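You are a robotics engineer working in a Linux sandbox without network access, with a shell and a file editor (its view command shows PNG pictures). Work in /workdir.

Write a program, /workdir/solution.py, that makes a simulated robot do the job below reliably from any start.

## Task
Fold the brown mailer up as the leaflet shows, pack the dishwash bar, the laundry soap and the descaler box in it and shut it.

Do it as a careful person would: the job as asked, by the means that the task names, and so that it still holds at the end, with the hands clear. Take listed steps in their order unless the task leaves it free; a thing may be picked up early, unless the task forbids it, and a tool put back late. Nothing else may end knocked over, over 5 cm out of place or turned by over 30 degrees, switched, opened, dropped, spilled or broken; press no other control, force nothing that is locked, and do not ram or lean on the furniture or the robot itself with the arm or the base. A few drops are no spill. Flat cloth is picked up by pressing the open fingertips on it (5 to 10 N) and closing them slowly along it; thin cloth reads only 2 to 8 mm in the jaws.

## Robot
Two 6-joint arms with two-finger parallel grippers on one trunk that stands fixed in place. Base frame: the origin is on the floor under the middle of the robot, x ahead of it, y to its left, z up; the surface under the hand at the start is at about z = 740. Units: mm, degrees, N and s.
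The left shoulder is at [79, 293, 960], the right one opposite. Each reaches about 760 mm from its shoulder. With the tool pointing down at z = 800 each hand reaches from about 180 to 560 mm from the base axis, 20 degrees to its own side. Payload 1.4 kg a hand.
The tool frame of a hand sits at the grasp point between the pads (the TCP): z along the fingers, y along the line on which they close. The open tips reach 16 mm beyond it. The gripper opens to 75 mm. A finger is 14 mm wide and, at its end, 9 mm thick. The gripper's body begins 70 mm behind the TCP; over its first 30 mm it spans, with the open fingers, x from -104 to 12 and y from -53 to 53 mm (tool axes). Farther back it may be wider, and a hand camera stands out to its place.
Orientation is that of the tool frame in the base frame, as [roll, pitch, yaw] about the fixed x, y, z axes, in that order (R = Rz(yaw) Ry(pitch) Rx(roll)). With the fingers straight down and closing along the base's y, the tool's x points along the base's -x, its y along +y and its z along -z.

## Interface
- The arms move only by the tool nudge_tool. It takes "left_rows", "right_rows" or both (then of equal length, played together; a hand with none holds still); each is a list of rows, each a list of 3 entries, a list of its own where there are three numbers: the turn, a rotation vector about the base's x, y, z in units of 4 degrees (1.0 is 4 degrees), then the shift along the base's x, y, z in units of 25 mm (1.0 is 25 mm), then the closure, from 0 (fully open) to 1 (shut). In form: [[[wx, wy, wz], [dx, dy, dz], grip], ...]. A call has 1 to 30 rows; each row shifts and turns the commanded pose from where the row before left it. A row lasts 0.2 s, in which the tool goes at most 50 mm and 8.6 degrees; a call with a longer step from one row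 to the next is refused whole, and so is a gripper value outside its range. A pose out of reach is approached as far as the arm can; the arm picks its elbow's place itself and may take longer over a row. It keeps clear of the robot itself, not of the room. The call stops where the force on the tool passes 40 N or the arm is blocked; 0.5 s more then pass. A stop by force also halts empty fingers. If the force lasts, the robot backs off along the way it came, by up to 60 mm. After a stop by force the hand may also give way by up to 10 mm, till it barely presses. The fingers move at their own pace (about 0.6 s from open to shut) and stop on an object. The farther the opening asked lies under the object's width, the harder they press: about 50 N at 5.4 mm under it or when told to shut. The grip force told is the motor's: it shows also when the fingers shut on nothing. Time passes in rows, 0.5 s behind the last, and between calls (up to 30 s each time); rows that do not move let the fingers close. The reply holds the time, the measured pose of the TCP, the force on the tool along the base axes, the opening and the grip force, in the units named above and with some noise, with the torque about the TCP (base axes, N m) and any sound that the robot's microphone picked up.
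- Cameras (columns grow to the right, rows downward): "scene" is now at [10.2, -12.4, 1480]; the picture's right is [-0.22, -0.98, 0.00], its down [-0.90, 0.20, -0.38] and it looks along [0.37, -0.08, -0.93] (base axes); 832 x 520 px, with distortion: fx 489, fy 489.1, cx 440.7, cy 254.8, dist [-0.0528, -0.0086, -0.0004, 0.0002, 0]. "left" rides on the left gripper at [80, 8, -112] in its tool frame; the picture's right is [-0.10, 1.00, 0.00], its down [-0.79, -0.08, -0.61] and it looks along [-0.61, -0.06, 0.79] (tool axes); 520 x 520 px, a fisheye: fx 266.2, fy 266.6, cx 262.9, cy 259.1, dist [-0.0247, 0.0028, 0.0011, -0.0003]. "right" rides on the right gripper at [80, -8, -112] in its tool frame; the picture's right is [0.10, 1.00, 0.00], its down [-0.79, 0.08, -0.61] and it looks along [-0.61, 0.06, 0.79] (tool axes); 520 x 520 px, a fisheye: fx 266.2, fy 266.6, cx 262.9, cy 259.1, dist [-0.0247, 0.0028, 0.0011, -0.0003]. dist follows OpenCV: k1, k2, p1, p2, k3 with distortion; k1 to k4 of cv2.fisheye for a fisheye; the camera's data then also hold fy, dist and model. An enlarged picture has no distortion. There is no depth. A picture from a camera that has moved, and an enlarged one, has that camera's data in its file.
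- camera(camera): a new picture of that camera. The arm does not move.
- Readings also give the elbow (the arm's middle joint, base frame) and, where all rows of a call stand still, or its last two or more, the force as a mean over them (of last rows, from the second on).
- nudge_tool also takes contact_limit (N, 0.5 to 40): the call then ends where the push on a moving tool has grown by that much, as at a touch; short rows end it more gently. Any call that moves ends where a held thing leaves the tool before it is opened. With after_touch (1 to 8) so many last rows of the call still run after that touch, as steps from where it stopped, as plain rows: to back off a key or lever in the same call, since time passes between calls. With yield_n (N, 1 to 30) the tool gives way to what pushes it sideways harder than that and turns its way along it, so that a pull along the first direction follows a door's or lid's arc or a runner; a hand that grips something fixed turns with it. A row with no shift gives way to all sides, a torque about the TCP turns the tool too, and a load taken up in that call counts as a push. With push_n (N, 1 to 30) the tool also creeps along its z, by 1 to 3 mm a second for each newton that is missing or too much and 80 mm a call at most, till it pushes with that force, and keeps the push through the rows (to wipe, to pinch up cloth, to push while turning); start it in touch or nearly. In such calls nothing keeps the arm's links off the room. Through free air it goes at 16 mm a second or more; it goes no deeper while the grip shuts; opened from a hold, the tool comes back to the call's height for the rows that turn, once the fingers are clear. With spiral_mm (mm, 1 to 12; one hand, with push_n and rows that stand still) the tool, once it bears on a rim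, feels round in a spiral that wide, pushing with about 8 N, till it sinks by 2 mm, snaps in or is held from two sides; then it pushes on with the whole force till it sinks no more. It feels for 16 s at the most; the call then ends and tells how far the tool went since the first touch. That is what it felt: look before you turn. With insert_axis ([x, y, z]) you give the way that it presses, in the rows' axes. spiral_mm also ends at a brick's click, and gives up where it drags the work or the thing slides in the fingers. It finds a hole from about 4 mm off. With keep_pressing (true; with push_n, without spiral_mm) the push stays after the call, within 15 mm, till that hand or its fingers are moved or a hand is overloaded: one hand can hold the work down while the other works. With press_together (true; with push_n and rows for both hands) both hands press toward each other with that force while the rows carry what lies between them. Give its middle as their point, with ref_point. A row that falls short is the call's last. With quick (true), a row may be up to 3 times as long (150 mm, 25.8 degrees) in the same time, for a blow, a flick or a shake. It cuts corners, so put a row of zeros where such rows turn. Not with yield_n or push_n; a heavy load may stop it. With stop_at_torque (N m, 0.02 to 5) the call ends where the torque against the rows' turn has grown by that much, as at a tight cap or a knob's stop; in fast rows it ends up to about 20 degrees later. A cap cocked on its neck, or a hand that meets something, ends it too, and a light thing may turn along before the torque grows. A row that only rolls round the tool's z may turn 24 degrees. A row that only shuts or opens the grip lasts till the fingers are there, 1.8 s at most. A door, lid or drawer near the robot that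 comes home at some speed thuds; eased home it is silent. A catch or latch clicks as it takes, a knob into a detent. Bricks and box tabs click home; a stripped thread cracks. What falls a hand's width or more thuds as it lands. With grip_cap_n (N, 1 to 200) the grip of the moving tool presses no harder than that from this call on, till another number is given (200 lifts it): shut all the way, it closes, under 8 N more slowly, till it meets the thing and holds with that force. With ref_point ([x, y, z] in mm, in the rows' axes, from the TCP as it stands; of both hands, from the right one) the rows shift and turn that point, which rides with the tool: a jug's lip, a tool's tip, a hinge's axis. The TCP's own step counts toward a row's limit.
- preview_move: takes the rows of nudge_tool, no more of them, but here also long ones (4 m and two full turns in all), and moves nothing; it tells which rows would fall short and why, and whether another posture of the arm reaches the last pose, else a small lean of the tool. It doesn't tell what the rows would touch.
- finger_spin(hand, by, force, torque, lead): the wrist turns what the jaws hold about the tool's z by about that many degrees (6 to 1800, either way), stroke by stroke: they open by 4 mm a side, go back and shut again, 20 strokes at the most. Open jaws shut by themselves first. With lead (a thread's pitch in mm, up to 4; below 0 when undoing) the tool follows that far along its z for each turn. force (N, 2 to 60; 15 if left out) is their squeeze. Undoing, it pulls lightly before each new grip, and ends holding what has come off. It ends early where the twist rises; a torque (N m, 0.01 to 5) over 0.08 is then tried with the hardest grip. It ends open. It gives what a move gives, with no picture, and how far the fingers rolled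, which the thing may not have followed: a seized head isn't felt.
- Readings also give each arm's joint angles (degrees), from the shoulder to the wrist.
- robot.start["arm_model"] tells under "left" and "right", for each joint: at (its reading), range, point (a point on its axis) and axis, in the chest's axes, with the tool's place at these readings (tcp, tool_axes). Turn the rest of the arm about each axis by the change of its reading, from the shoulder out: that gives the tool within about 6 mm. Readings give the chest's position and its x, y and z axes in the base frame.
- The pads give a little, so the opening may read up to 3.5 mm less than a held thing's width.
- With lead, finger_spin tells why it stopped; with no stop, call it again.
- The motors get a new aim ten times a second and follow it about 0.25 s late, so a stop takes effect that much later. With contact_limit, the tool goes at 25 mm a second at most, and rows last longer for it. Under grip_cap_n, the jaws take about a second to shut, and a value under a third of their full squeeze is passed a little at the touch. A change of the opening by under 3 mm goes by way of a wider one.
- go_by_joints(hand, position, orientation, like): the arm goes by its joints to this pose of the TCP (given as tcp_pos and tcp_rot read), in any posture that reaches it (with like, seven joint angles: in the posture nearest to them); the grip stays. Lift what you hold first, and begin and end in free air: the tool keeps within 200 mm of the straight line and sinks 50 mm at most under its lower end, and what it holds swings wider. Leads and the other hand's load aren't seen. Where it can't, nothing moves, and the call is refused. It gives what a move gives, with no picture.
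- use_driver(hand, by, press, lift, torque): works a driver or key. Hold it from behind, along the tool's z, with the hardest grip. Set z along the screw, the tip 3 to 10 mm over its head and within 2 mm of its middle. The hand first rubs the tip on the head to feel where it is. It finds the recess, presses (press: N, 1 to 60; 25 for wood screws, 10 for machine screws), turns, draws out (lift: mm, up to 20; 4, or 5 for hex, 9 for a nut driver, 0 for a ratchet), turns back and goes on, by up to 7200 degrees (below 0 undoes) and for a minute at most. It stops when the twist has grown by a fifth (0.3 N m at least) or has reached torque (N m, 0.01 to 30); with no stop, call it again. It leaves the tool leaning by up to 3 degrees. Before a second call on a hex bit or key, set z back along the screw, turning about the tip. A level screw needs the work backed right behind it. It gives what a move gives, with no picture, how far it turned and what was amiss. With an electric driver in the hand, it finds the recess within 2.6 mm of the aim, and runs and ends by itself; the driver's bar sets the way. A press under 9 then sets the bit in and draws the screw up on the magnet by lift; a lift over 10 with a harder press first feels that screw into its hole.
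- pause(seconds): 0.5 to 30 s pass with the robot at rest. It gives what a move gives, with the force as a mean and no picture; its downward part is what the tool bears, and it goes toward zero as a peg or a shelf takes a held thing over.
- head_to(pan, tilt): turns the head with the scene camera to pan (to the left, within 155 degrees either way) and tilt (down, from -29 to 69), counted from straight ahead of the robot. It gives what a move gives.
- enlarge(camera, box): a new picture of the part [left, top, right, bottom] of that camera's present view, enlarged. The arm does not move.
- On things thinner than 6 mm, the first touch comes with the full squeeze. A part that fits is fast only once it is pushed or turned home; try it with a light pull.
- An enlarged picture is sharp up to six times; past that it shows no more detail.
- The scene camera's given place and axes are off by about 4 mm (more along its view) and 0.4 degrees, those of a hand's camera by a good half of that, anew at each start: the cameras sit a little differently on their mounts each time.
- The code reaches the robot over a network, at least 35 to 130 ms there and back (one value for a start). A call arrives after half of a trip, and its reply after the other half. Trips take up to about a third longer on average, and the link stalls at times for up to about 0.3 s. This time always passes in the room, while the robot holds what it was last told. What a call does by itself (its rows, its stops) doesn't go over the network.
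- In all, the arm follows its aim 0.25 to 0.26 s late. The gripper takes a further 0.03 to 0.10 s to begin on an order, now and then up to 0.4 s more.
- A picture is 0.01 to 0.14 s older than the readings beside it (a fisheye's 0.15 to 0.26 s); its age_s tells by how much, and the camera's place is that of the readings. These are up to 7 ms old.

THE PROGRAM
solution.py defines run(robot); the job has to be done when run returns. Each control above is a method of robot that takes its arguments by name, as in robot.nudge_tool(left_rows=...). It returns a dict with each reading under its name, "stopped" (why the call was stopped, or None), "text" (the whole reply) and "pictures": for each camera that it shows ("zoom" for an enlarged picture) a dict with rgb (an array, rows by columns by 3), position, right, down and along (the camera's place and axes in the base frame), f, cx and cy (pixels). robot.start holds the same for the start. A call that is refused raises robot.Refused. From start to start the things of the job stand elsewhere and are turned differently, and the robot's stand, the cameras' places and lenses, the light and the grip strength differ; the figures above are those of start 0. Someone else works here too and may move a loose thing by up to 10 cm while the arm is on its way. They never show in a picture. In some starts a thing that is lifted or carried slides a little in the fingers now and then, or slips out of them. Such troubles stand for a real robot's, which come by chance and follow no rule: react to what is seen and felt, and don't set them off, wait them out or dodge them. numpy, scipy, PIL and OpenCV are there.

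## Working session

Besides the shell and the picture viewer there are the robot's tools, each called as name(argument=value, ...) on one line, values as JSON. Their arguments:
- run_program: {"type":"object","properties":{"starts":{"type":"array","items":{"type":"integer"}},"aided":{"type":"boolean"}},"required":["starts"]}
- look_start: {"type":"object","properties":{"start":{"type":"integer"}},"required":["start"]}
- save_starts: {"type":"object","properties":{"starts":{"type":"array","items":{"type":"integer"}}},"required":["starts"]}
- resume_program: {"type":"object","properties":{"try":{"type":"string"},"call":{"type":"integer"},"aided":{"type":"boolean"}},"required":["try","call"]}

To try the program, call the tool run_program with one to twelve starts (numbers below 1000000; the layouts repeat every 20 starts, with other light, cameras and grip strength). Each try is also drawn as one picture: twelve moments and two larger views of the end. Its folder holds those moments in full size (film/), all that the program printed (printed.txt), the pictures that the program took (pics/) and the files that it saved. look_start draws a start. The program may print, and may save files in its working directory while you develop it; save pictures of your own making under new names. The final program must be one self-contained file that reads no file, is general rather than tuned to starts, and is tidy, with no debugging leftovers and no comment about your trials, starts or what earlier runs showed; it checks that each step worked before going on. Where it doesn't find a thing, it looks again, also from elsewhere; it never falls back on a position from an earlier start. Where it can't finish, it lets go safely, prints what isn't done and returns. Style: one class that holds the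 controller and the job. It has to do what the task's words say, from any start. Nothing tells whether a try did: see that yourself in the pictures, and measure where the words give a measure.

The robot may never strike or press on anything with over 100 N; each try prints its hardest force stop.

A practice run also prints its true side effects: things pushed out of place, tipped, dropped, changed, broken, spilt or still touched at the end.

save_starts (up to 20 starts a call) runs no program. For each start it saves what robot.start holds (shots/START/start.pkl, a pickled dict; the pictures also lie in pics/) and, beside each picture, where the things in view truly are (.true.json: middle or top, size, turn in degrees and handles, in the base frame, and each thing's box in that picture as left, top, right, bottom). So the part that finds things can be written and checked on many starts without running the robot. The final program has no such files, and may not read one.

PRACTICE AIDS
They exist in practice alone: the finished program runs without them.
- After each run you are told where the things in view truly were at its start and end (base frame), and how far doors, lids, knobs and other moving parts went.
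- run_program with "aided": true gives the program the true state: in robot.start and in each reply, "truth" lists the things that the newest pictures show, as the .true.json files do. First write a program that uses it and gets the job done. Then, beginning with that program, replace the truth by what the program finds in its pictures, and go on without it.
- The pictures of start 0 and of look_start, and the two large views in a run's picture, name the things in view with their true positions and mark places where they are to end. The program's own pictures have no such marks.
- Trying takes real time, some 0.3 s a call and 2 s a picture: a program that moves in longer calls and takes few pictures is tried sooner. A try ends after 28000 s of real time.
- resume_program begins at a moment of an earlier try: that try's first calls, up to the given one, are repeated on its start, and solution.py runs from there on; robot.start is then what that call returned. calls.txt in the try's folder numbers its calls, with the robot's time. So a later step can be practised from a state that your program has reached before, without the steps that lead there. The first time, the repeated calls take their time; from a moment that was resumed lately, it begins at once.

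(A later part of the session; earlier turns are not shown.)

View /workdir/tmp/b.png

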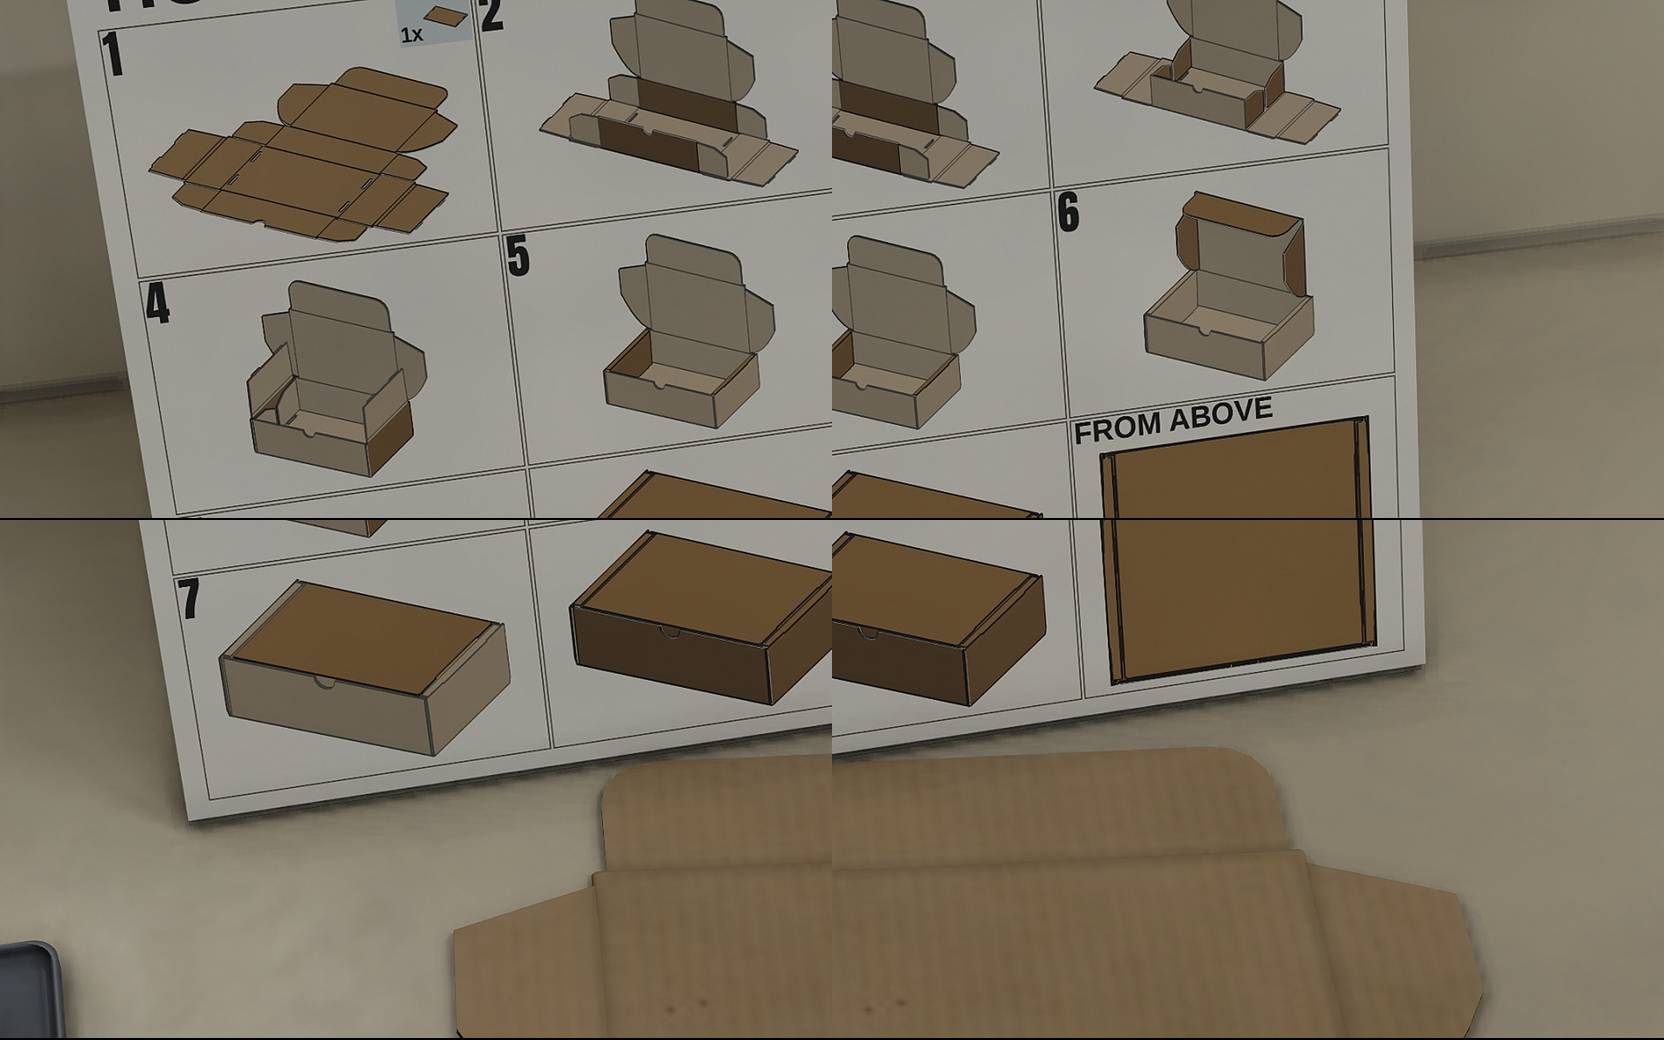

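View /workdir/runs/003_start19/pics/011_zoom.png

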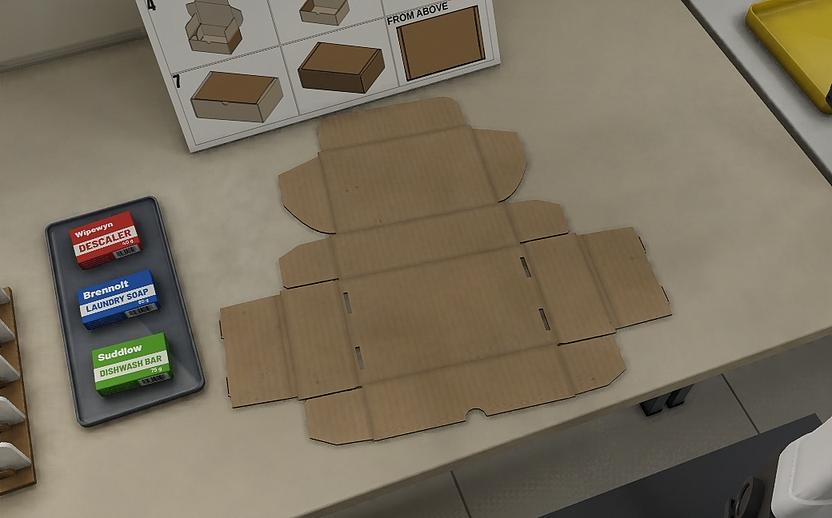

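```bash
cd /workdir; cat > tools.py <<'E'
import numpy as np, json, cv2
from PIL import Image
def load(path):
    c=json.load(open(path.replace('.png','.json')))
    c={k:(np.array(v) if isinstance(v,list) else v) for k,v in c.items()}
    c['rgb']=np.array(Image.open(path).convert('RGB'))
    return c
def proj(c,P):
    d=np.asarray(P,float)-c['position']
    x=d@c['right'];y=d@c['down'];z=d@c['along']
    m=c.get('model')
    if m=='fisheye':
        r=np.hypot(x,y)+1e-9; th=np.arctan2(r,z); k=c['dist']
        td=th*(1+k[0]*th**2+k[1]*th**4+k[2]*th**6+k[3]*th**8)
        x=x/r*td;y=y/r*td
    else:
        x=x/z;y=y/z
        if m=='radial':
            k=c['dist'];r2=x*x+y*y;s=1+k[0]*r2+k[1]*r2*r2+k[4]*r2**3
            x,y=x*s+2*k[2]*x*y+k[3]*(r2+2*x*x),y*s+k[2]*(r2+2*y*y)+2*k[3]*x*y
    return np.stack([c['cx']+c['f']*x,c['cy']+c.get('fy',c['f'])*y],-1)
E
cat > tmp/rect.py <<'E'
import sys; sys.path.insert(0,'.')
from tools import *
s=3
yaw=np.radians(-97.1);ex=np.array([np.cos(yaw),np.sin(yaw),0]);ey=np.array([-np.sin(yaw),np.cos(yaw),0])
O=np.array([432,-200,743.])
X,Y=np.meshgrid(np.arange(-260,260,1/s),np.arange(340,-150,-1/s))
P=O+X[...,None]*ex+Y[...,None]*ey
out=np.zeros(X.shape+(3,),np.uint8)
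for n in [11,12,13,14,15,16,17]:
    c=load(f'runs/003_start19/pics/{n:03d}_zoom.png')
    uv=proj(c,P).astype(np.float32)
    im=cv2.remap(c['rgb'],uv[...,0],uv[...,1],cv2.INTER_CUBIC)
    ok=(uv[...,0]>2)&(uv[...,0]<c['rgb'].shape[1]-3)&(uv[...,1]>2)&(uv[...,1]<c['rgb'].shape[0]-3)
    out[ok]=im[ok]
out=np.clip(out*1.5,0,255).astype(np.uint8)
for x in range(-250,251,50):
    cv2.line(out,((x+260)*s,0),((x+260)*s,15),(255,0,0),1);cv2.putText(out,str(x),((x+260)*s-15,30),0,.5,(255,0,0))
for y in range(-150,341,50):
    cv2.line(out,(0,(340-y)*s),(15,(340-y)*s),(255,0,0),1);cv2.putText(out,str(y),(18,(340-y)*s+4),0,.5,(255,0,0))
Image.fromarray(out).save('tmp/rect.png')
E
python3 tmp/rect.py
python3 - <<'E'
import json,numpy as np,collections
D=collections.defaultdict(list)
for i in range(20):
    T={}
    for c in ['scene','right','left']:
        for t in json.load(open(f'/workdir/shots/{i}/pics/000_{c}.true.json'))['things']: T.setdefault(t['name'],t)
    M=T['brown mailer'];a=np.radians(M['yaw']);R=np.array([[np.cos(a),np.sin(a),0],[-np.sin(a),np.cos(a),0],[0,0,1]])
    for n,t in T.items():
        if 'pivot' in t:
            f=lambda p:R@(np.array(p)-M['centre'])
            D[n].append(np.r_[f(t['centre']),f(t['pivot']),R@t['axis'],f(t['handles'][0]) if 'handles' in t else [0,0,0],t['shut_open']])
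np.set_printoptions(precision=1,suppress=True,linewidth=200)
for n,v in sorted(D.items()): print(n,len(v),np.mean(v,0))
E
```

```text
brown mailer back wall 17 [ 0.2 98.2  0.   0.2 66.7  0.   1.  -0.   0.   0.   0.   0.  90.   0. ]
brown mailer front wall 19 [ -0.1 -97.6   0.    0.  -66.5   0.   -1.    0.    0.    0.    0.    0.   90.    0. ]
brown mailer left back ear 14 [-134.8   97.     0.  -104.6   98.9    0.     0.     1.     0.  -159.4   92.9    0.    90.     0. ]
brown mailer left front ear 14 [-134.8  -96.5    0.  -105.1  -98.6    0.     0.     1.     0.  -159.3  -92.5    0.    90.     0. ]
brown mailer left inner wall 13 [-209.1    0.1    0.  -177.8    0.1    0.     0.     1.     0.  -232.2    0.1    0.    90.     0. ]
brown mailer left lid wing 7 [-120.9  196.1    0.   -97.3  193.     0.     0.     1.     0.  -143.2  210.3    0.    90.     0. ]
brown mailer left outer wall 18 [-139.9    0.3    0.  -108.2    0.3    0.     0.     1.     0.     0.     0.     0.    90.     0. ]
brown mailer left wall top 16 [-174.6    0.3    0.  -171.3    0.4    0.     0.     1.     0.     0.     0.     0.    90.     0. ]
brown mailer lid 7 [  0.6 194.6   0.    0.4 129.5   0.    1.   -0.    0.    0.    0.    0.   90.    0. ]
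brown mailer right back ear 7 [135.3  96.4   0.  105.5  98.5   0.   -0.   -1.    0.  160.   92.1   0.   90.    0. ]
brown mailer right front ear 5 [134.6 -96.9   0.  105.  -99.2   0.   -0.   -1.    0.  159.3 -92.9   0.   90.    0. ]
brown mailer right outer wall 10 [140.   -0.6   0.  108.5  -0.2   0.   -0.   -1.    0.    0.    0.    0.   90.    0. ]
brown mailer right wall top 3 [174.9  -0.1   0.  171.1  -0.    0.    0.   -1.    0.    0.    0.    0.   90.    0. ]
brown mailer tuck flap 1 [ -1.1 287.6   0.   -1.1 259.6   0.    1.   -0.    0.   -1.5 307.6   0.   90.    0. ]
```

View /workdir/tmp/rect.png

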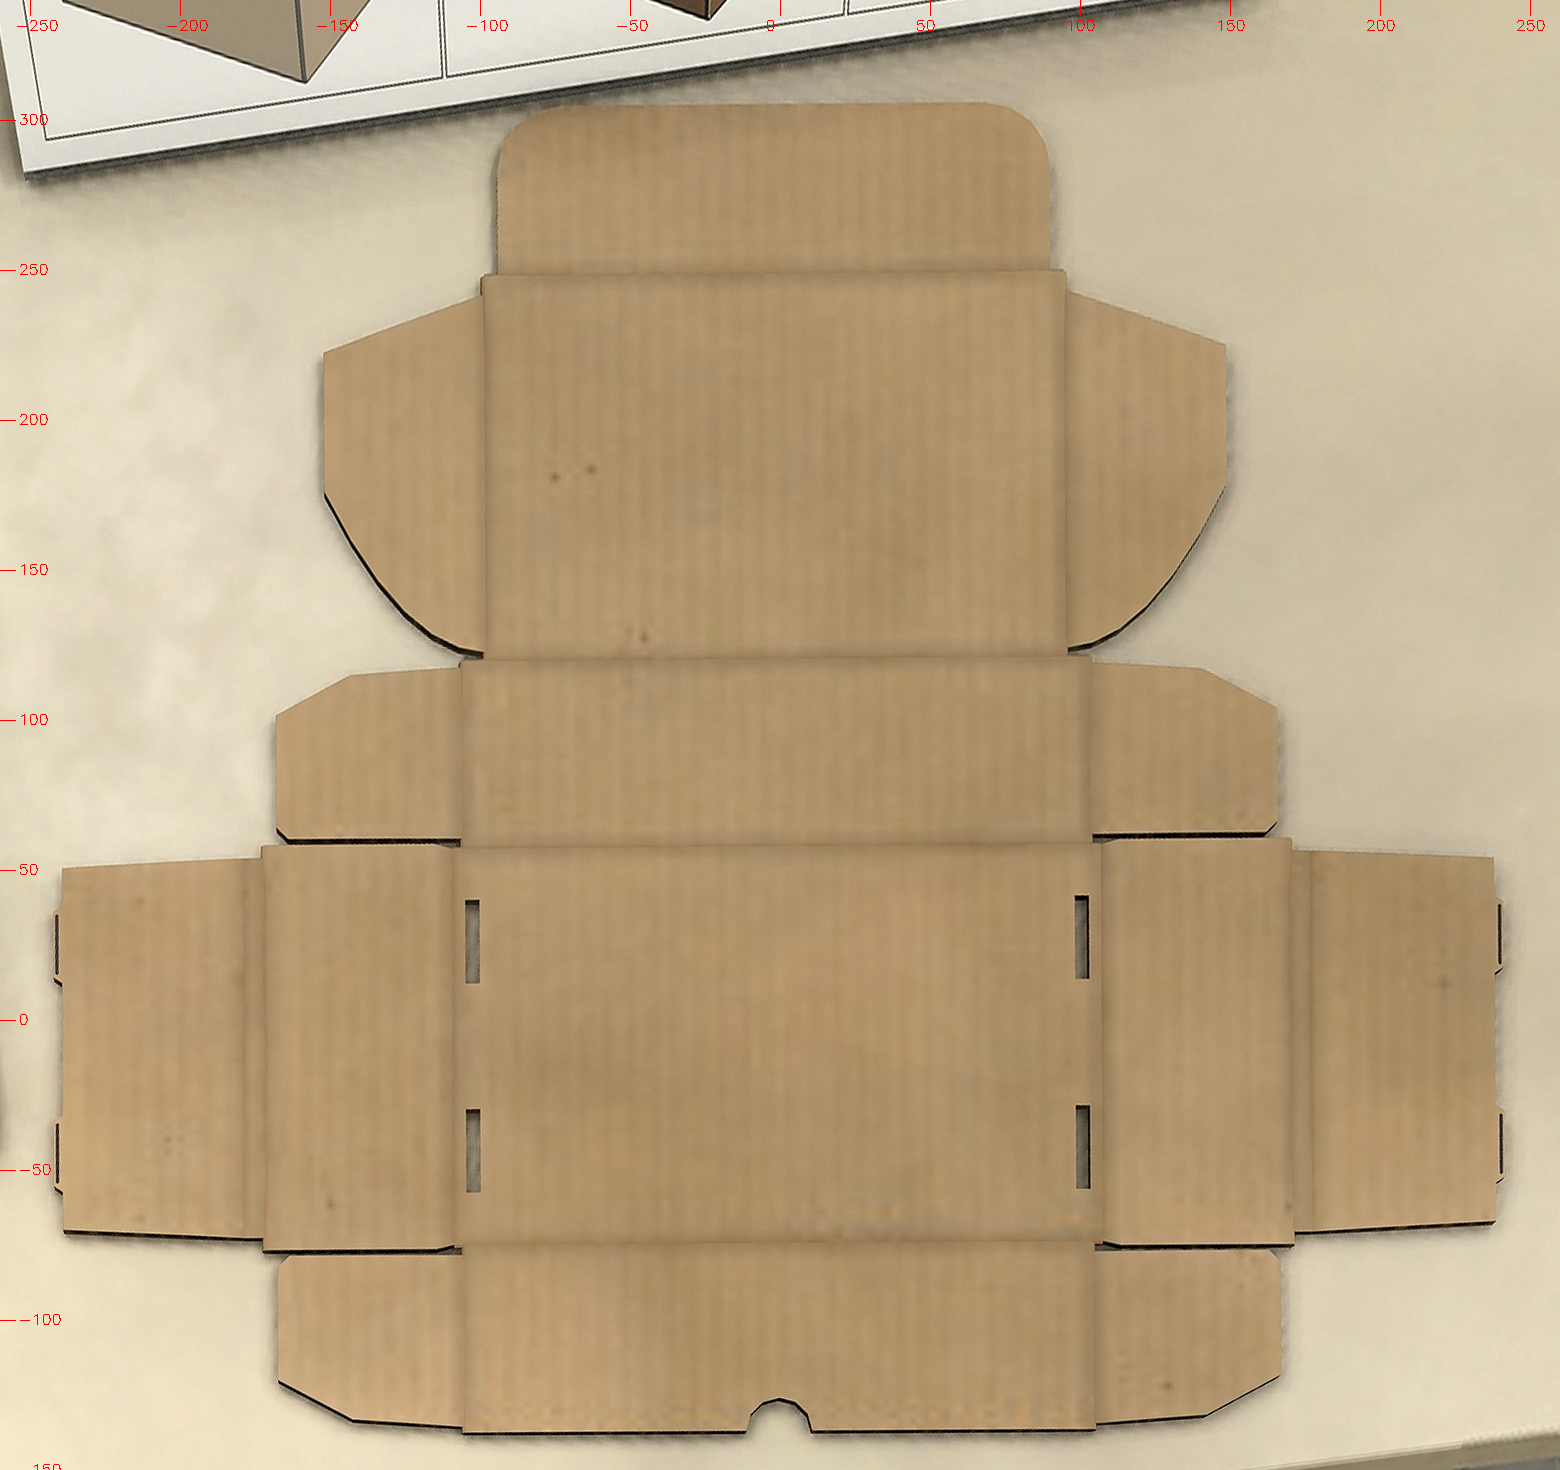

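```bash
cd /workdir; mkdir -p dev; cat > dev/base.py <<'E'
import numpy as np, pickle, cv2
from scipy.spatial.transform import Rotation as Rot
np.set_printoptions(precision=1,suppress=True,linewidth=200)
def proj(c,P):
    d=np.asarray(P,float)-c['position']
    x=d@c['right'];y=d@c['down'];z=d@c['along']
    m=c.get('model')
    if m=='fisheye':
        r=np.hypot(x,y)+1e-9; th=np.arctan2(r,z); k=c['dist']
        td=th*(1+k[0]*th**2+k[1]*th**4+k[2]*th**6+k[3]*th**8)
        x=x/r*td;y=y/r*td
    else:
        x=x/z;y=y/z
        if m=='radial':
            k=c['dist'];r2=x*x+y*y;s=1+k[0]*r2+k[1]*r2*r2+k[4]*r2**3
            x,y=x*s+2*k[2]*x*y+k[3]*(r2+2*x*x),y*s+k[2]*(r2+2*y*y)+2*k[3]*x*y
    return np.stack([c['cx']+c['f']*x,c['cy']+c.get('fy',c['f'])*y],-1)
def rv(axis,deg):
    a=np.asarray(axis,float); return Rot.from_rotvec(a/np.linalg.norm(a)*np.radians(deg)).as_matrix()
DOWN=np.diag([-1.,1,-1])
class Dev:
    def __init__(s,robot):
        s.robot=robot; s.r=robot.start; s.log=[]
        s.cmd={h:s.meas(h) for h in ('left','right')}
        s.grip={h:1-s.r[h+'_gripper_width']/75 for h in ('left','right')}
        s.grip={h:float(np.clip(g,0,1)) for h,g in s.grip.items()}
    def meas(s,h):
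        return np.array(s.r[h+'_tcp_pos'],float),Rot.from_euler('xyz',s.r[h+'_tcp_rot'],degrees=True).as_matrix()
    def rec(s,r,tag=''):
        s.log.append((tag,{k:v for k,v in r.items() if k!='pictures'},{h:s.cmd[h] for h in s.cmd},{n:{k:v for k,v in p.items() if k!='rgb'} for n,p in r.get('pictures',{}).items()}))
        pickle.dump(s.log,open('log.pkl','wb'))
    def show(s,h,tag=''):
        p,R=s.meas(h); cp,cR=s.cmd[h]
        print(tag,h,'t',s.r['t'],'pos',p,'err',p-cp,'rerr',np.degrees(Rot.from_matrix(R@cR.T).as_rotvec()),'F',s.r[h+'_contact_force'],'w',s.r[h+'_gripper_width'],'q',s.r[h+'_joint angles'],s.r['stopped'] or '')
    def path(s,mm=25,deg=6,kw={},**W):
        """W: hand -> list of (pos,R,grip) waypoints of equal count"""
        rows={h:[] for h in W}
        n=len(next(iter(W.values())))
        for i in range(n):
            k=1;seg={}
            for h in W:
                p,R,g=W[h][i]; p0,R0=s.cmd[h]
                p=p0 if p is None else np.array(p,float); R=R0 if R is None else R; g=s.grip[h] if g is None else g
                w=np.degrees(Rot.from_matrix(R@R0.T).as_rotvec())
                k=max(k,int(np.ceil(np.linalg.norm(p-p0)/mm)),int(np.ceil(np.linalg.norm(w)/deg)))
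                seg[h]=(w,p-p0,s.grip[h],g); s.cmd[h]=(p,R); s.grip[h]=g
            for h,(w,d,g0,g) in seg.items():
                rows[h]+=[[(w/4/k).tolist(),(d/25/k).tolist(),float(g0+(g-g0)*(j+1)/k)] for j in range(k)]
        N=len(next(iter(rows.values())))
        for a in range(0,N,30):
            s.r=s.robot.nudge_tool(**{h+'_rows':rows[h][a:a+30] for h in rows},**kw); s.rec(s.r,'move')
            if s.r['stopped']:
                print('STOP',s.r['stopped'])
                for h in rows: s.cmd[h]=s.meas(h)
                break
        return s.r
    def go(s,h,p=None,R=None,g=None,mm=25,deg=6,**kw):
        return s.path(mm=mm,deg=deg,kw=kw,**{h:[(p,R,g)]})
    def cam(s,name):
        r=s.robot.camera(camera=name); s.rec(r,'cam'); s.last=r; return r['pictures'][name]
    def zoom(s,P,half,c=None):
        if c is None: c=s.cam('scene')
        u,v=proj(c,P); w=half*c['f']/((np.array(P)-c['position'])@c['along'])
        u=np.clip(u,w,832-w); v=np.clip(v,w*.625,520-w*.625)
        r=s.robot.enlarge(camera='scene',box=[int(u-w),int(v-w*.625),int(u+w),int(v+w*.625)]); s.rec(r,'zoom'); s.last=r
        return r['pictures']['zoom']
E
cat > dev/e1.py <<'E'
def run(robot):
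    d=Dev(robot)
    d.go('left',[300,480,1000])
    d.go('right',[300,-150,950]); d.show('right')
    robot.head_to(pan=-15,tilt=62)
    c=d.cam('scene')
    # gripper shape
    d.go('right',[330,-60,1000],rv([0,0,1],-40)@DOWN);
    for R,g in [(rv([1,0,0],70)@DOWN,1),(rv([1,0,0],70)@DOWN,0),(rv([1,0,0],70)@rv([0,0,1],90)@DOWN,1),(rv([1,0,0],70)@rv([0,0,1],90)@DOWN,0)]:
        d.go('right',[280,-20,1020],R,g); d.go('right'); d.go('right'); d.show('right'); p,R=d.meas('right')
        d.zoom(p-50*R[:,2]-20*R[:,0],130,c)
    d.go('right',[330,-150,900],DOWN,0); d.show('right'); d.cam('right')
    d.go('right',[330,-150,900],DOWN,1); d.go('right');d.go('right');d.show('right'); d.cam('right')
    d.go('right',[324,-141,790]); d.show('right')
    for z in [775,770,765,762,759,756,753,750,745,740,740,740]:
        d.go('right',[324,-141,z]); d.show('right',str(z))
    print([t['name'] for t in d.r['truth']])
    d.cam('right'); d.zoom([324,-141,743],130,c)
    for x in [5,10,15,20,30]:
        d.go('right',[324+x,-141,740]); d.show('right',str(x)); print([(t['centre'],t['yaw']) for t in d.r['truth'] if t['name']=='brown mailer'])
    d.cam('right');print([(t['centre'],t['yaw']) for t in d.last['truth'] if t['name']=='brown mailer'])
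    d.go('right',[354,-141,800]); d.show('right')
    d.go('right',[354,-141,730],contact_limit=4); d.show('right'); print(d.r['text'])
    d.go('right'); d.show('right')
    d.go('right',d.cmd['right'][0]+[0,0,30]); d.show('right')
E
cat dev/base.py dev/e1.py > solution.py
```

```text
(no output)
```

run_program(starts=[14], aided=true)

```text
start 14: the program ran to its end; ended at 55 s after 52 calls; force stops 0; side effects: none; picture: runs/004_start14/film.png
truly, at the start (base frame, mm): brown mailer middle [324.0, -141.0, 741.0], turned -85.0 degrees; dishwash bar middle [511.0, 231.0, 752.0], turned 101.0 degrees; brown mailer inside top [328.0, -141.0, 743.0], turned -85.0 degrees; laundry soap middle [428.0, 210.0, 752.0], turned 104.0 degrees; descaler box middle [346.0, 190.0, 752.0], turned 107.0 degrees; brown mailer left outer wall middle [312.0, -2.0, 741.0], turned to 0.0 degrees (shut 90.0, open 0.0); brown mailer back wall middle [422.0, -132.0, 741.0], turned to -0.0 degrees (shut 90.0, open 0.0); brown mailer front wall middle [227.0, -150.0, 741.0], turned to 0.0 degrees (shut 90.0, open 0.0); brown mailer left wall top middle [309.0, 33.0, 741.0], turned to 0.0 degrees (shut 90.0, open 0.0); brown mailer left back ear middle [409.0, 2.0, 741.0], turned to 0.0 degrees (shut 90.0, open 0.0); brown mailer left front ear middle [216.0, -15.0, 741.0], turned to -0.0 degrees (shut 90.0, open 0.0); bath cleaner card middle [246.0, 574.0, 778.0], turned -90.0 degrees; shelf divider middle [310.0, 397.0, 775.0], turned 0.0 degrees; brown mailer left inner wall middle [306.0, 67.0, 741.0], turned to 0.0 degrees (shut 90.0, open 0.0); shelf divider middle [360.0, 397.0, 775.0], turned 0.0 degrees; brown mailer right outer wall middle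 [336.0, -280.0, 741.0], turned to 0.0 degrees (shut 90.0, open 0.0)
truly, at the end (base frame, mm): brown mailer middle [325.0, -141.0, 741.0], turned -85.0 degrees; dishwash bar middle [511.0, 231.0, 752.0], turned 101.0 degrees; brown mailer inside top [329.0, -141.0, 743.0], turned -85.0 degrees; laundry soap middle [428.0, 210.0, 752.0], turned 104.0 degrees; descaler box middle [346.0, 190.0, 752.0], turned 107.0 degrees; brown mailer back wall middle [423.0, -133.0, 742.0], turned to 0.0 degrees (shut 90.0, open 0.0); brown mailer front wall middle [228.0, -150.0, 742.0], turned to 0.0 degrees (shut 90.0, open 0.0); brown mailer right outer wall middle [338.0, -281.0, 742.0], turned to 0.0 degrees (shut 90.0, open 0.0); brown mailer left outer wall middle [313.0, -2.0, 742.0], turned to 0.0 degrees (shut 90.0, open 0.0); brown mailer right back ear middle [434.0, -267.0, 742.0], turned to 0.0 degrees (shut 90.0, open 0.0); brown mailer left back ear middle [410.0, 2.0, 742.0], turned to 0.0 degrees (shut 90.0, open 0.0); brown mailer lid middle [519.0, -124.0, 742.0], turned to -0.0 degrees (shut 90.0, open 0.0); brown mailer right wall top middle [341.0, -315.0, 742.0], turned to -0.0 degrees (shut 90.0, open 0.0); brown mailer left wall top middle [310.0, 33.0, 742.0], turned to -0.0 degrees (shut 90.0, open 0.0); brown mailer right front ear middle [241.0, -284.0, 742.0], turned to 0.0 degrees (shut 90.0, open 0.0); brown mailer left front ear middle [217.0, -16.0, 742.0], turned to 0.0 degrees (shut 90.0, open 0.0)
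truly, parts that move: brown mailer left outer wall turns from 90 (shut) to 0 (open) degrees: 0 at the start, 0 to 0 on the way, 0 at the end; brown mailer back wall turns from 90 (shut) to 0 (open) degrees: -0 at the start, -0 to -0 on the way, 0 at the end; brown mailer front wall turns from 90 (shut) to 0 (open) degrees: 0 at the start, 0 to 0 on the way, 0 at the end; brown mailer left wall top turns from 90 (shut) to 0 (open) degrees: 0 at the start, 0 to 0 on the way, -0 at the end; brown mailer left back ear turns from 90 (shut) to 0 (open) degrees: 0 at the start, 0 to 0 on the way, 0 at the end; brown mailer left front ear turns from 90 (shut) to 0 (open) degrees: -0 at the start, -0 to -0 on the way, 0 at the end; brown mailer left inner wall turns from 90 (shut) to 0 (open) degrees: 0 at the start, 0 to 0 on the way, 0 at the end; brown mailer right outer wall turns from 90 (shut) to 0 (open) degrees: 0 at the start, 0 to 0 on the way, 0 at the end
], -85.0)]
15 right t 47.4 pos [ 320.9 -141.9  754.1] err [-18.1  -0.9  14.1] rerr [-0.   4.7  0.3] F [1.1, -1.0, 31.3] w 0.0 q [26.5, 37.9, 0.0, 110.7, 35.5, 87.9, 26.1] 
[([324.0, -141.0, 741.0], -85.0)]
20 right t 48.2 pos [ 322.9 -141.7  755.4] err [-21.1  -0.7  15.4] rerr [0.1 5.5 0.2] F [0.4, -0.3, 30.8] w 0.0 q [26.1, 38.6, 0.0, 109.4, 36.9, 87.5, 25.8] 
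[([324.0, -141.0, 741.0], -85.0)]
30 right t 49.1 pos [ 325.4 -141.7  755.9] err [-28.6  -0.7  15.9] rerr [-0.   7.2  0.1] F [-1.3, 0.1, 26.0] w 0.0 q [25.6, 40.2, 0.0, 106.8, 39.5, 86.9, 25.4] 
[([324.0, -141.0, 741.0], -85.0)]
[([324.0, -141.0, 741.0], -85.0)]
 right t 50.5 pos [ 351.7 -137.9  798.7] err [-2.3  3.1 -1.3] rerr [0.3 0.2 0.3] F [-0.8, -0.3, -0.7] w 0.0 q [25.7, 33.3, 0.0, 104.7, 42.1, 89.7, 25.3] 
STOP stopped in row 3 (right hand): the force on the tool changed by as much as was asked; the commanded pose now lies on the row's line, as far along as the tool got
 right t 53.2 pos [ 351.8 -137.7  759.2] err [0. 0. 0.] rerr [0. 0. 0.] F [1.3, -0.4, 2.0] w 0.0 q [25.6, 38.5, 0.0, 106.7, 34.8, 89.6, 25.4] stopped in row 3 (right hand): the force on the tool changed by as much as was asked; the commanded pose now lies on the row's line, as far along as the tool got
t: 53.2
left_tcp_pos: [298.4, 479.0, 1000.2]
left_tcp_rot: [179.6, -0.1, -179.9]
left_contact_force: [0.1, 0.3, 0.6]
left_moment: [-0.02, -0.05, -0.03]
left_gripper_width: 75.1
left_finger_force: 0.0
left_joint angles: [-32.2, 13.7, 0.0, 84.6, 81.5, 90.4, -32.1]
left_elbow: [132.2, 343.0, 1217.8]
right_tcp_pos: [351.8, -137.7, 759.2]
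right_tcp_rot: [179.7, -0.2, -179.8]
right_contact_force: [1.3, -0.4, 2.0]
right_moment: [-0.03, -0.04, 0.0]
right_gripper_width: 0.0
right_finger_force: 38.5
right_joint angles: [25.6, 38.5, 0.0, 106.7, 34.8, 89.6, 25.4]
right_elbow: [227.9, -221.9, 1166.2]
right joints allow a turn about the tool's z of: [90.0, -150.0]
chest position: [-0.0, 0.1, 959.9]
chest axes: [[1.0, 0.0, 0.0], [0.0, 1.0, 0.0], [0.0, 0.0, 1.0]]
head pan, tilt: [-14.9, 62.0]
stopped in row 3 (right hand): the force on the tool changed by as much as was asked; the commanded pose now lies on the row's line, as far along as the tool got
 right t 54.1 pos [ 351.8 -137.7  759.2] err [0. 0. 0.] rerr [0. 0. 0.] F [1.2, 0.6, 1.8] w 0.0 q [25.6, 38.5, 0.0, 106.7, 34.8, 89.6, 25.4] 
 right t 55.1 pos [ 352.1 -137.9  788.6] err [ 0.3 -0.2 -0.6] rerr [-0.   0.1  0.1] F [0.9, -0.4, -1.4] w 0.0 q [25.6, 34.6, 0.0, 105.2, 40.2, 89.6, 25.3]
```

```bash
cd /workdir; d=$(ls -d runs/* | tail -1); ls $d $d/pics; cat $d/printed.txt
```

```text
runs/004_start14:
calls.txt
film
film.png
log.pkl
pics
printed.txt
solution.py

runs/004_start14/pics:
000_left.json
000_left.png
000_right.json
000_right.png
000_scene.json
000_scene.png
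004_scene.json
004_scene.png
010_zoom.json
010_zoom.png
014_zoom.json
014_zoom.png
019_zoom.json
019_zoom.png
024_zoom.json
024_zoom.png
026_right.json
026_right.png
031_right.json
031_right.png
047_right.json
047_right.png
048_zoom.json
048_zoom.png
055_right.json
055_right.png
 right t 2.8 pos [ 299.9 -150.1  950.9] err [-0.1 -0.1  0.9] rerr [-0.2  0.1 -0.1] F [1.3, 1.0, 0.6] w 75.2 q [27.9, 10.9, 0.0, 99.2, 69.7, 90.2, 27.9] 
 right t 11.8 pos [ 280.3  -18.6 1019.3] err [ 0.3  1.4 -0.7] rerr [-0.4 -0.2 -0.2] F [-0.6, -0.1, -0.1] w 0.2 q [25.4, -3.7, 0.0, 130.3, 4.0, 32.4, 53.9] 
 right t 15.0 pos [ 279.5  -18.9 1018.2] err [-0.5  1.1 -1.8] rerr [-0.1  0.2 -0.1] F [0.4, 0.4, -0.1] w 74.9 q [25.4, -3.5, 0.0, 130.7, 3.2, 32.0, 54.4] 
 right t 20.8 pos [ 280.1  -19.3 1019.4] err [ 0.1  0.7 -0.6] rerr [-0.1 -0.   0.1] F [1.2, -0.2, 1.1] w 0.2 q [32.4, -14.5, 0.0, 131.1, 7.9, 37.5, -28.5] 
 right t 24.3 pos [ 279.8  -19.3 1019.2] err [-0.2  0.7 -0.8] rerr [-0.1  0.   0.1] F [-0.1, -0.5, -0.7] w 74.9 q [32.4, -14.6, 0.0, 131.1, 7.9, 37.5, -28.5] 
 right t 29.0 pos [ 329.2 -148.1  900.9] err [-0.8  1.9  0.9] rerr [-0.  -0.   0.3] F [-3.5, -0.5, 0.4] w 74.9 q [25.9, 18.8, 0.0, 100.7, 60.5, 90.0, 25.6] 
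 right t 32.1 pos [ 328.8 -148.4  900.4] err [-1.2  1.6  0.4] rerr [-0.  -0.   0.3] F [-0.5, 0.1, -0.1] w 0.0 q [25.9, 18.8, 0.0, 100.8, 60.4, 90.0, 25.6] 
 right t 33.9 pos [ 322.5 -138.5  791.1] err [-1.5  2.5  1.1] rerr [ 0.1 -0.1  0.4] F [-0.3, -0.7, 1.1] w 0.0 q [27.8, 29.4, 0.0, 113.2, 37.2, 90.0, 27.4] 
775 right t 34.8 pos [ 322.6 -138.6  775.8] err [-1.4  2.4  0.8] rerr [0.1 0.  0.3] F [0.7, -0.4, 0.5] w 0.0 q [27.8, 31.7, 0.0, 114.0, 34.2, 90.0, 27.4] 
770 right t 35.6 pos [ 323.3 -139.1  770. ] err [-0.7  1.9  0. ] rerr [0.1 0.  0.3] F [-0.5, -0.2, 1.4] w 0.0 q [27.7, 32.6, 0.0, 114.2, 33.2, 90.0, 27.4] 
765 right t 36.5 pos [ 322.  -138.9  765.2] err [-2.   2.1  0.2] rerr [0.  0.  0.3] F [-0.8, -1.8, 1.2] w 0.0 q [27.8, 33.3, 0.0, 114.6, 32.2, 90.0, 27.4] 
762 right t 37.3 pos [ 322.8 -139.3  762.7] err [-1.2  1.7  0.7] rerr [0.  0.  0.3] F [-0.6, 0.2, 0.7] w 0.0 q [27.7, 33.7, 0.0, 114.6, 31.8, 90.0, 27.4] 
759 right t 38.1 pos [ 322.3 -139.4  759.3] err [-1.7  1.6  0.3] rerr [0.  0.  0.3] F [-1.4, 0.4, 0.7] w 0.0 q [27.7, 34.1, 0.0, 114.8, 31.1, 90.0, 27.4] 
756 right t 39.0 pos [ 322.7 -139.6  758.4] err [-1.3  1.4  2.4] rerr [-0.   0.1  0.2] F [-1.8, -1.4, 5.1] w 0.0 q [27.6, 34.3, 0.0, 114.7, 31.1, 90.0, 27.4] 
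753 right t 39.9 pos [ 322.1 -139.1  758. ] err [-1.9  1.9  5. ] rerr [-0.   0.2  0.3] F [-0.8, -1.2, 12.4] w 0.0 q [27.7, 34.5, 0.0, 114.6, 31.1, 89.9, 27.3] 
750 right t 40.7 pos [ 321.8 -138.9  757.5] err [-2.2  2.1  7.5] rerr [-0.1  0.5  0.4] F [-0.9, -1.0, 18.0] w 0.0 q [27.7, 34.8, 0.0, 114.4, 31.3, 89.8, 27.3] 
745 right t 41.6 pos [ 319.4 -140.3  755.6] err [-4.6  0.7 10.6] rerr [-0.1  1.4  0.4] F [1.0, -1.0, 29.9] w 0.0 q [27.5, 35.3, 0.0, 114.3, 31.7, 89.4, 27.1] 
740 right t 42.6 pos [ 317.4 -141.3  752.1] err [-6.6 -0.3 12.1] rerr [-0.3  1.9  0.4] F [4.3, -0.5, 33.6] w 0.0 q [27.5, 35.9, 0.0, 114.4, 31.6, 89.4, 27.1] 
740 right t 43.5 pos [ 317.4 -141.3  752.1] err [-6.6 -0.3 12.1] rerr [-0.3  1.9  0.4] F [3.6, -0.8, 33.5] w 0.0 q [27.5, 35.9, 0.0, 114.4, 31.6, 89.3, 27.1] 
740 right t 44.5 pos [ 317.4 -141.3  752.1] err [-6.6 -0.3 12.1] rerr [-0.2  1.9  0.4] F [3.5, 0.3, 34.5] w 0.0 q [27.5, 35.9, 0.0, 114.4, 31.6, 89.3, 27.1] 
['brown mailer', 'dishwash bar', 'brown mailer inside', 'laundry soap', 'descaler box', 'brown mailer front wall', 'brown mailer back wall', 'brown mailer right outer wall', 'brown mailer left outer wall', 'brown mailer right front ear', 'brown mailer right back ear', 'brown mailer left front ear', 'brown mailer left back ear', 'brown mailer right wall top', 'brown mailer left wall top', 'brown mailer lid']
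5 right t 45.7 pos [ 318.  -141.7  752.2] err [-11.   -0.7  12.2] rerr [-0.2  3.1  0.4] F [1.7, -0.8, 32.9] w 0.0 q [27.1, 36.8, 0.0, 113.1, 33.0, 88.8, 26.7] 
[([324.0, -141.0, 741.0], -85.0)]
10 right t 46.5 pos [ 319.5 -141.5  753.7] err [-14.5  -0.5  13.7] rerr [-0.   3.8  0.3] F [1.4, -1.3, 31.2] w 0.0 q [26.8, 37.2, 0.0, 111.9, 34.2, 88.3, 26.4] 
[([324.0, -141.0, 741.0], -85.0)]
15 right t 47.4 pos [ 320.9 -141.9  754.1] err [-18.1  -0.9  14.1] rerr [-0.   4.7  0.3] F [1.1, -1.0, 31.3] w 0.0 q [26.5, 37.9, 0.0, 110.7, 35.5, 87.9, 26.1] 
[([324.0, -141.0, 741.0], -85.0)]
20 right t 48.2 pos [ 322.9 -141.7  755.4] err [-21.1  -0.7  15.4] rerr [0.1 5.5 0.2] F [0.4, -0.3, 30.8] w 0.0 q [26.1, 38.6, 0.0, 109.4, 36.9, 87.5, 25.8] 
[([324.0, -141.0, 741.0], -85.0)]
30 right t 49.1 pos [ 325.4 -141.7  755.9] err [-28.6  -0.7  15.9] rerr [-0.   7.2  0.1] F [-1.3, 0.1, 26.0] w 0.0 q [25.6, 40.2, 0.0, 106.8, 39.5, 86.9, 25.4] 
[([324.0, -141.0, 741.0], -85.0)]
[([324.0, -141.0, 741.0], -85.0)]
 right t 50.5 pos [ 351.7 -137.9  798.7] err [-2.3  3.1 -1.3] rerr [0.3 0.2 0.3] F [-0.8, -0.3, -0.7] w 0.0 q [25.7, 33.3, 0.0, 104.7, 42.1, 89.7, 25.3] 
STOP stopped in row 3 (right hand): the force on the tool changed by as much as was asked; the commanded pose now lies on the row's line, as far along as the tool got
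 right t 53.2 pos [ 351.8 -137.7  759.2] err [0. 0. 0.] rerr [0. 0. 0.] F [1.3, -0.4, 2.0] w 0.0 q [25.6, 38.5, 0.0, 106.7, 34.8, 89.6, 25.4] stopped in row 3 (right hand): the force on the tool changed by as much as was asked; the commanded pose now lies on the row's line, as far along as the tool got
t: 53.2
left_tcp_pos: [298.4, 479.0, 1000.2]
left_tcp_rot: [179.6, -0.1, -179.9]
left_contact_force: [0.1, 0.3, 0.6]
left_moment: [-0.02, -0.05, -0.03]
left_gripper_width: 75.1
left_finger_force: 0.0
left_joint angles: [-32.2, 13.7, 0.0, 84.6, 81.5, 90.4, -32.1]
left_elbow: [132.2, 343.0, 1217.8]
right_tcp_pos: [351.8, -137.7, 759.2]
right_tcp_rot: [179.7, -0.2, -179.8]
right_contact_force: [1.3, -0.4, 2.0]
right_moment: [-0.03, -0.04, 0.0]
right_gripper_width: 0.0
right_finger_force: 38.5
right_joint angles: [25.6, 38.5, 0.0, 106.7, 34.8, 89.6, 25.4]
right_elbow: [227.9, -221.9, 1166.2]
right joints allow a turn about the tool's z of: [90.0, -150.0]
chest position: [-0.0, 0.1, 959.9]
chest axes: [[1.0, 0.0, 0.0], [0.0, 1.0, 0.0], [0.0, 0.0, 1.0]]
head pan, tilt: [-14.9, 62.0]
stopped in row 3 (right hand): the force on the tool changed by as much as was asked; the commanded pose now lies on the row's line, as far along as the tool got
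 right t 54.1 pos [ 351.8 -137.7  759.2] err [0. 0. 0.] rerr [0. 0. 0.] F [1.2, 0.6, 1.8] w 0.0 q [25.6, 38.5, 0.0, 106.7, 34.8, 89.6, 25.4] 
 right t 55.1 pos [ 352.1 -137.9  788.6] err [ 0.3 -0.2 -0.6] rerr [-0.   0.1  0.1] F [0.9, -0.4, -1.4] w 0.0 q [25.6, 34.6, 0.0, 105.2, 40.2, 89.6, 25.3] 
```

```bash
cd /workdir; cat > mont.py <<'E'
import sys
from PIL import Image, ImageDraw
import numpy as np
# usage: mont.py out cols width run file...
out,cols,w,run=sys.argv[1],int(sys.argv[2]),int(sys.argv[3]),sys.argv[4]
import glob,os
if run=='last': run=sorted(glob.glob('runs/*'))[-1]
elif not os.path.isdir(run): run=glob.glob(f'runs/{int(run):03d}_*')[0]
fs=[]
for a in sys.argv[5:]:
    fs+=sorted(glob.glob(f'{run}/pics/{int(a):03d}_*.png')) if a.isdigit() else sorted(glob.glob(f'{run}/pics/{a}.png'))
ims=[]
for f in fs:
    im=Image.open(f).convert('RGB'); h=int(w*.625)
    s=min(w/im.width,h/im.height) if any('zoom' in g or 'scene' in g for g in fs) else w/im.width
    im=im.resize((int(im.width*s),int(im.height*s)),Image.LANCZOS)
    a=np.array(im).astype(float); a=255*(a/255)**0.75; im=Image.fromarray(a.astype(np.uint8))
    ImageDraw.Draw(im).text((3,3),os.path.basename(f)[:-4],fill=(255,255,0)); ims.append(im)
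H=max(i.height for i in ims)
W=Image.new('RGB',(w*cols,H*((len(ims)+cols-1)//cols)))
for i,im in enumerate(ims): W.paste(im,((i%cols)*w,(i//cols)*H))
W.save(f'tmp/{out}.png'); print(len(ims),W.size)
E
python3 mont.py a 2 832 last 10 14 19 24 48 31
```

```text
6 (1664, 1560)
```

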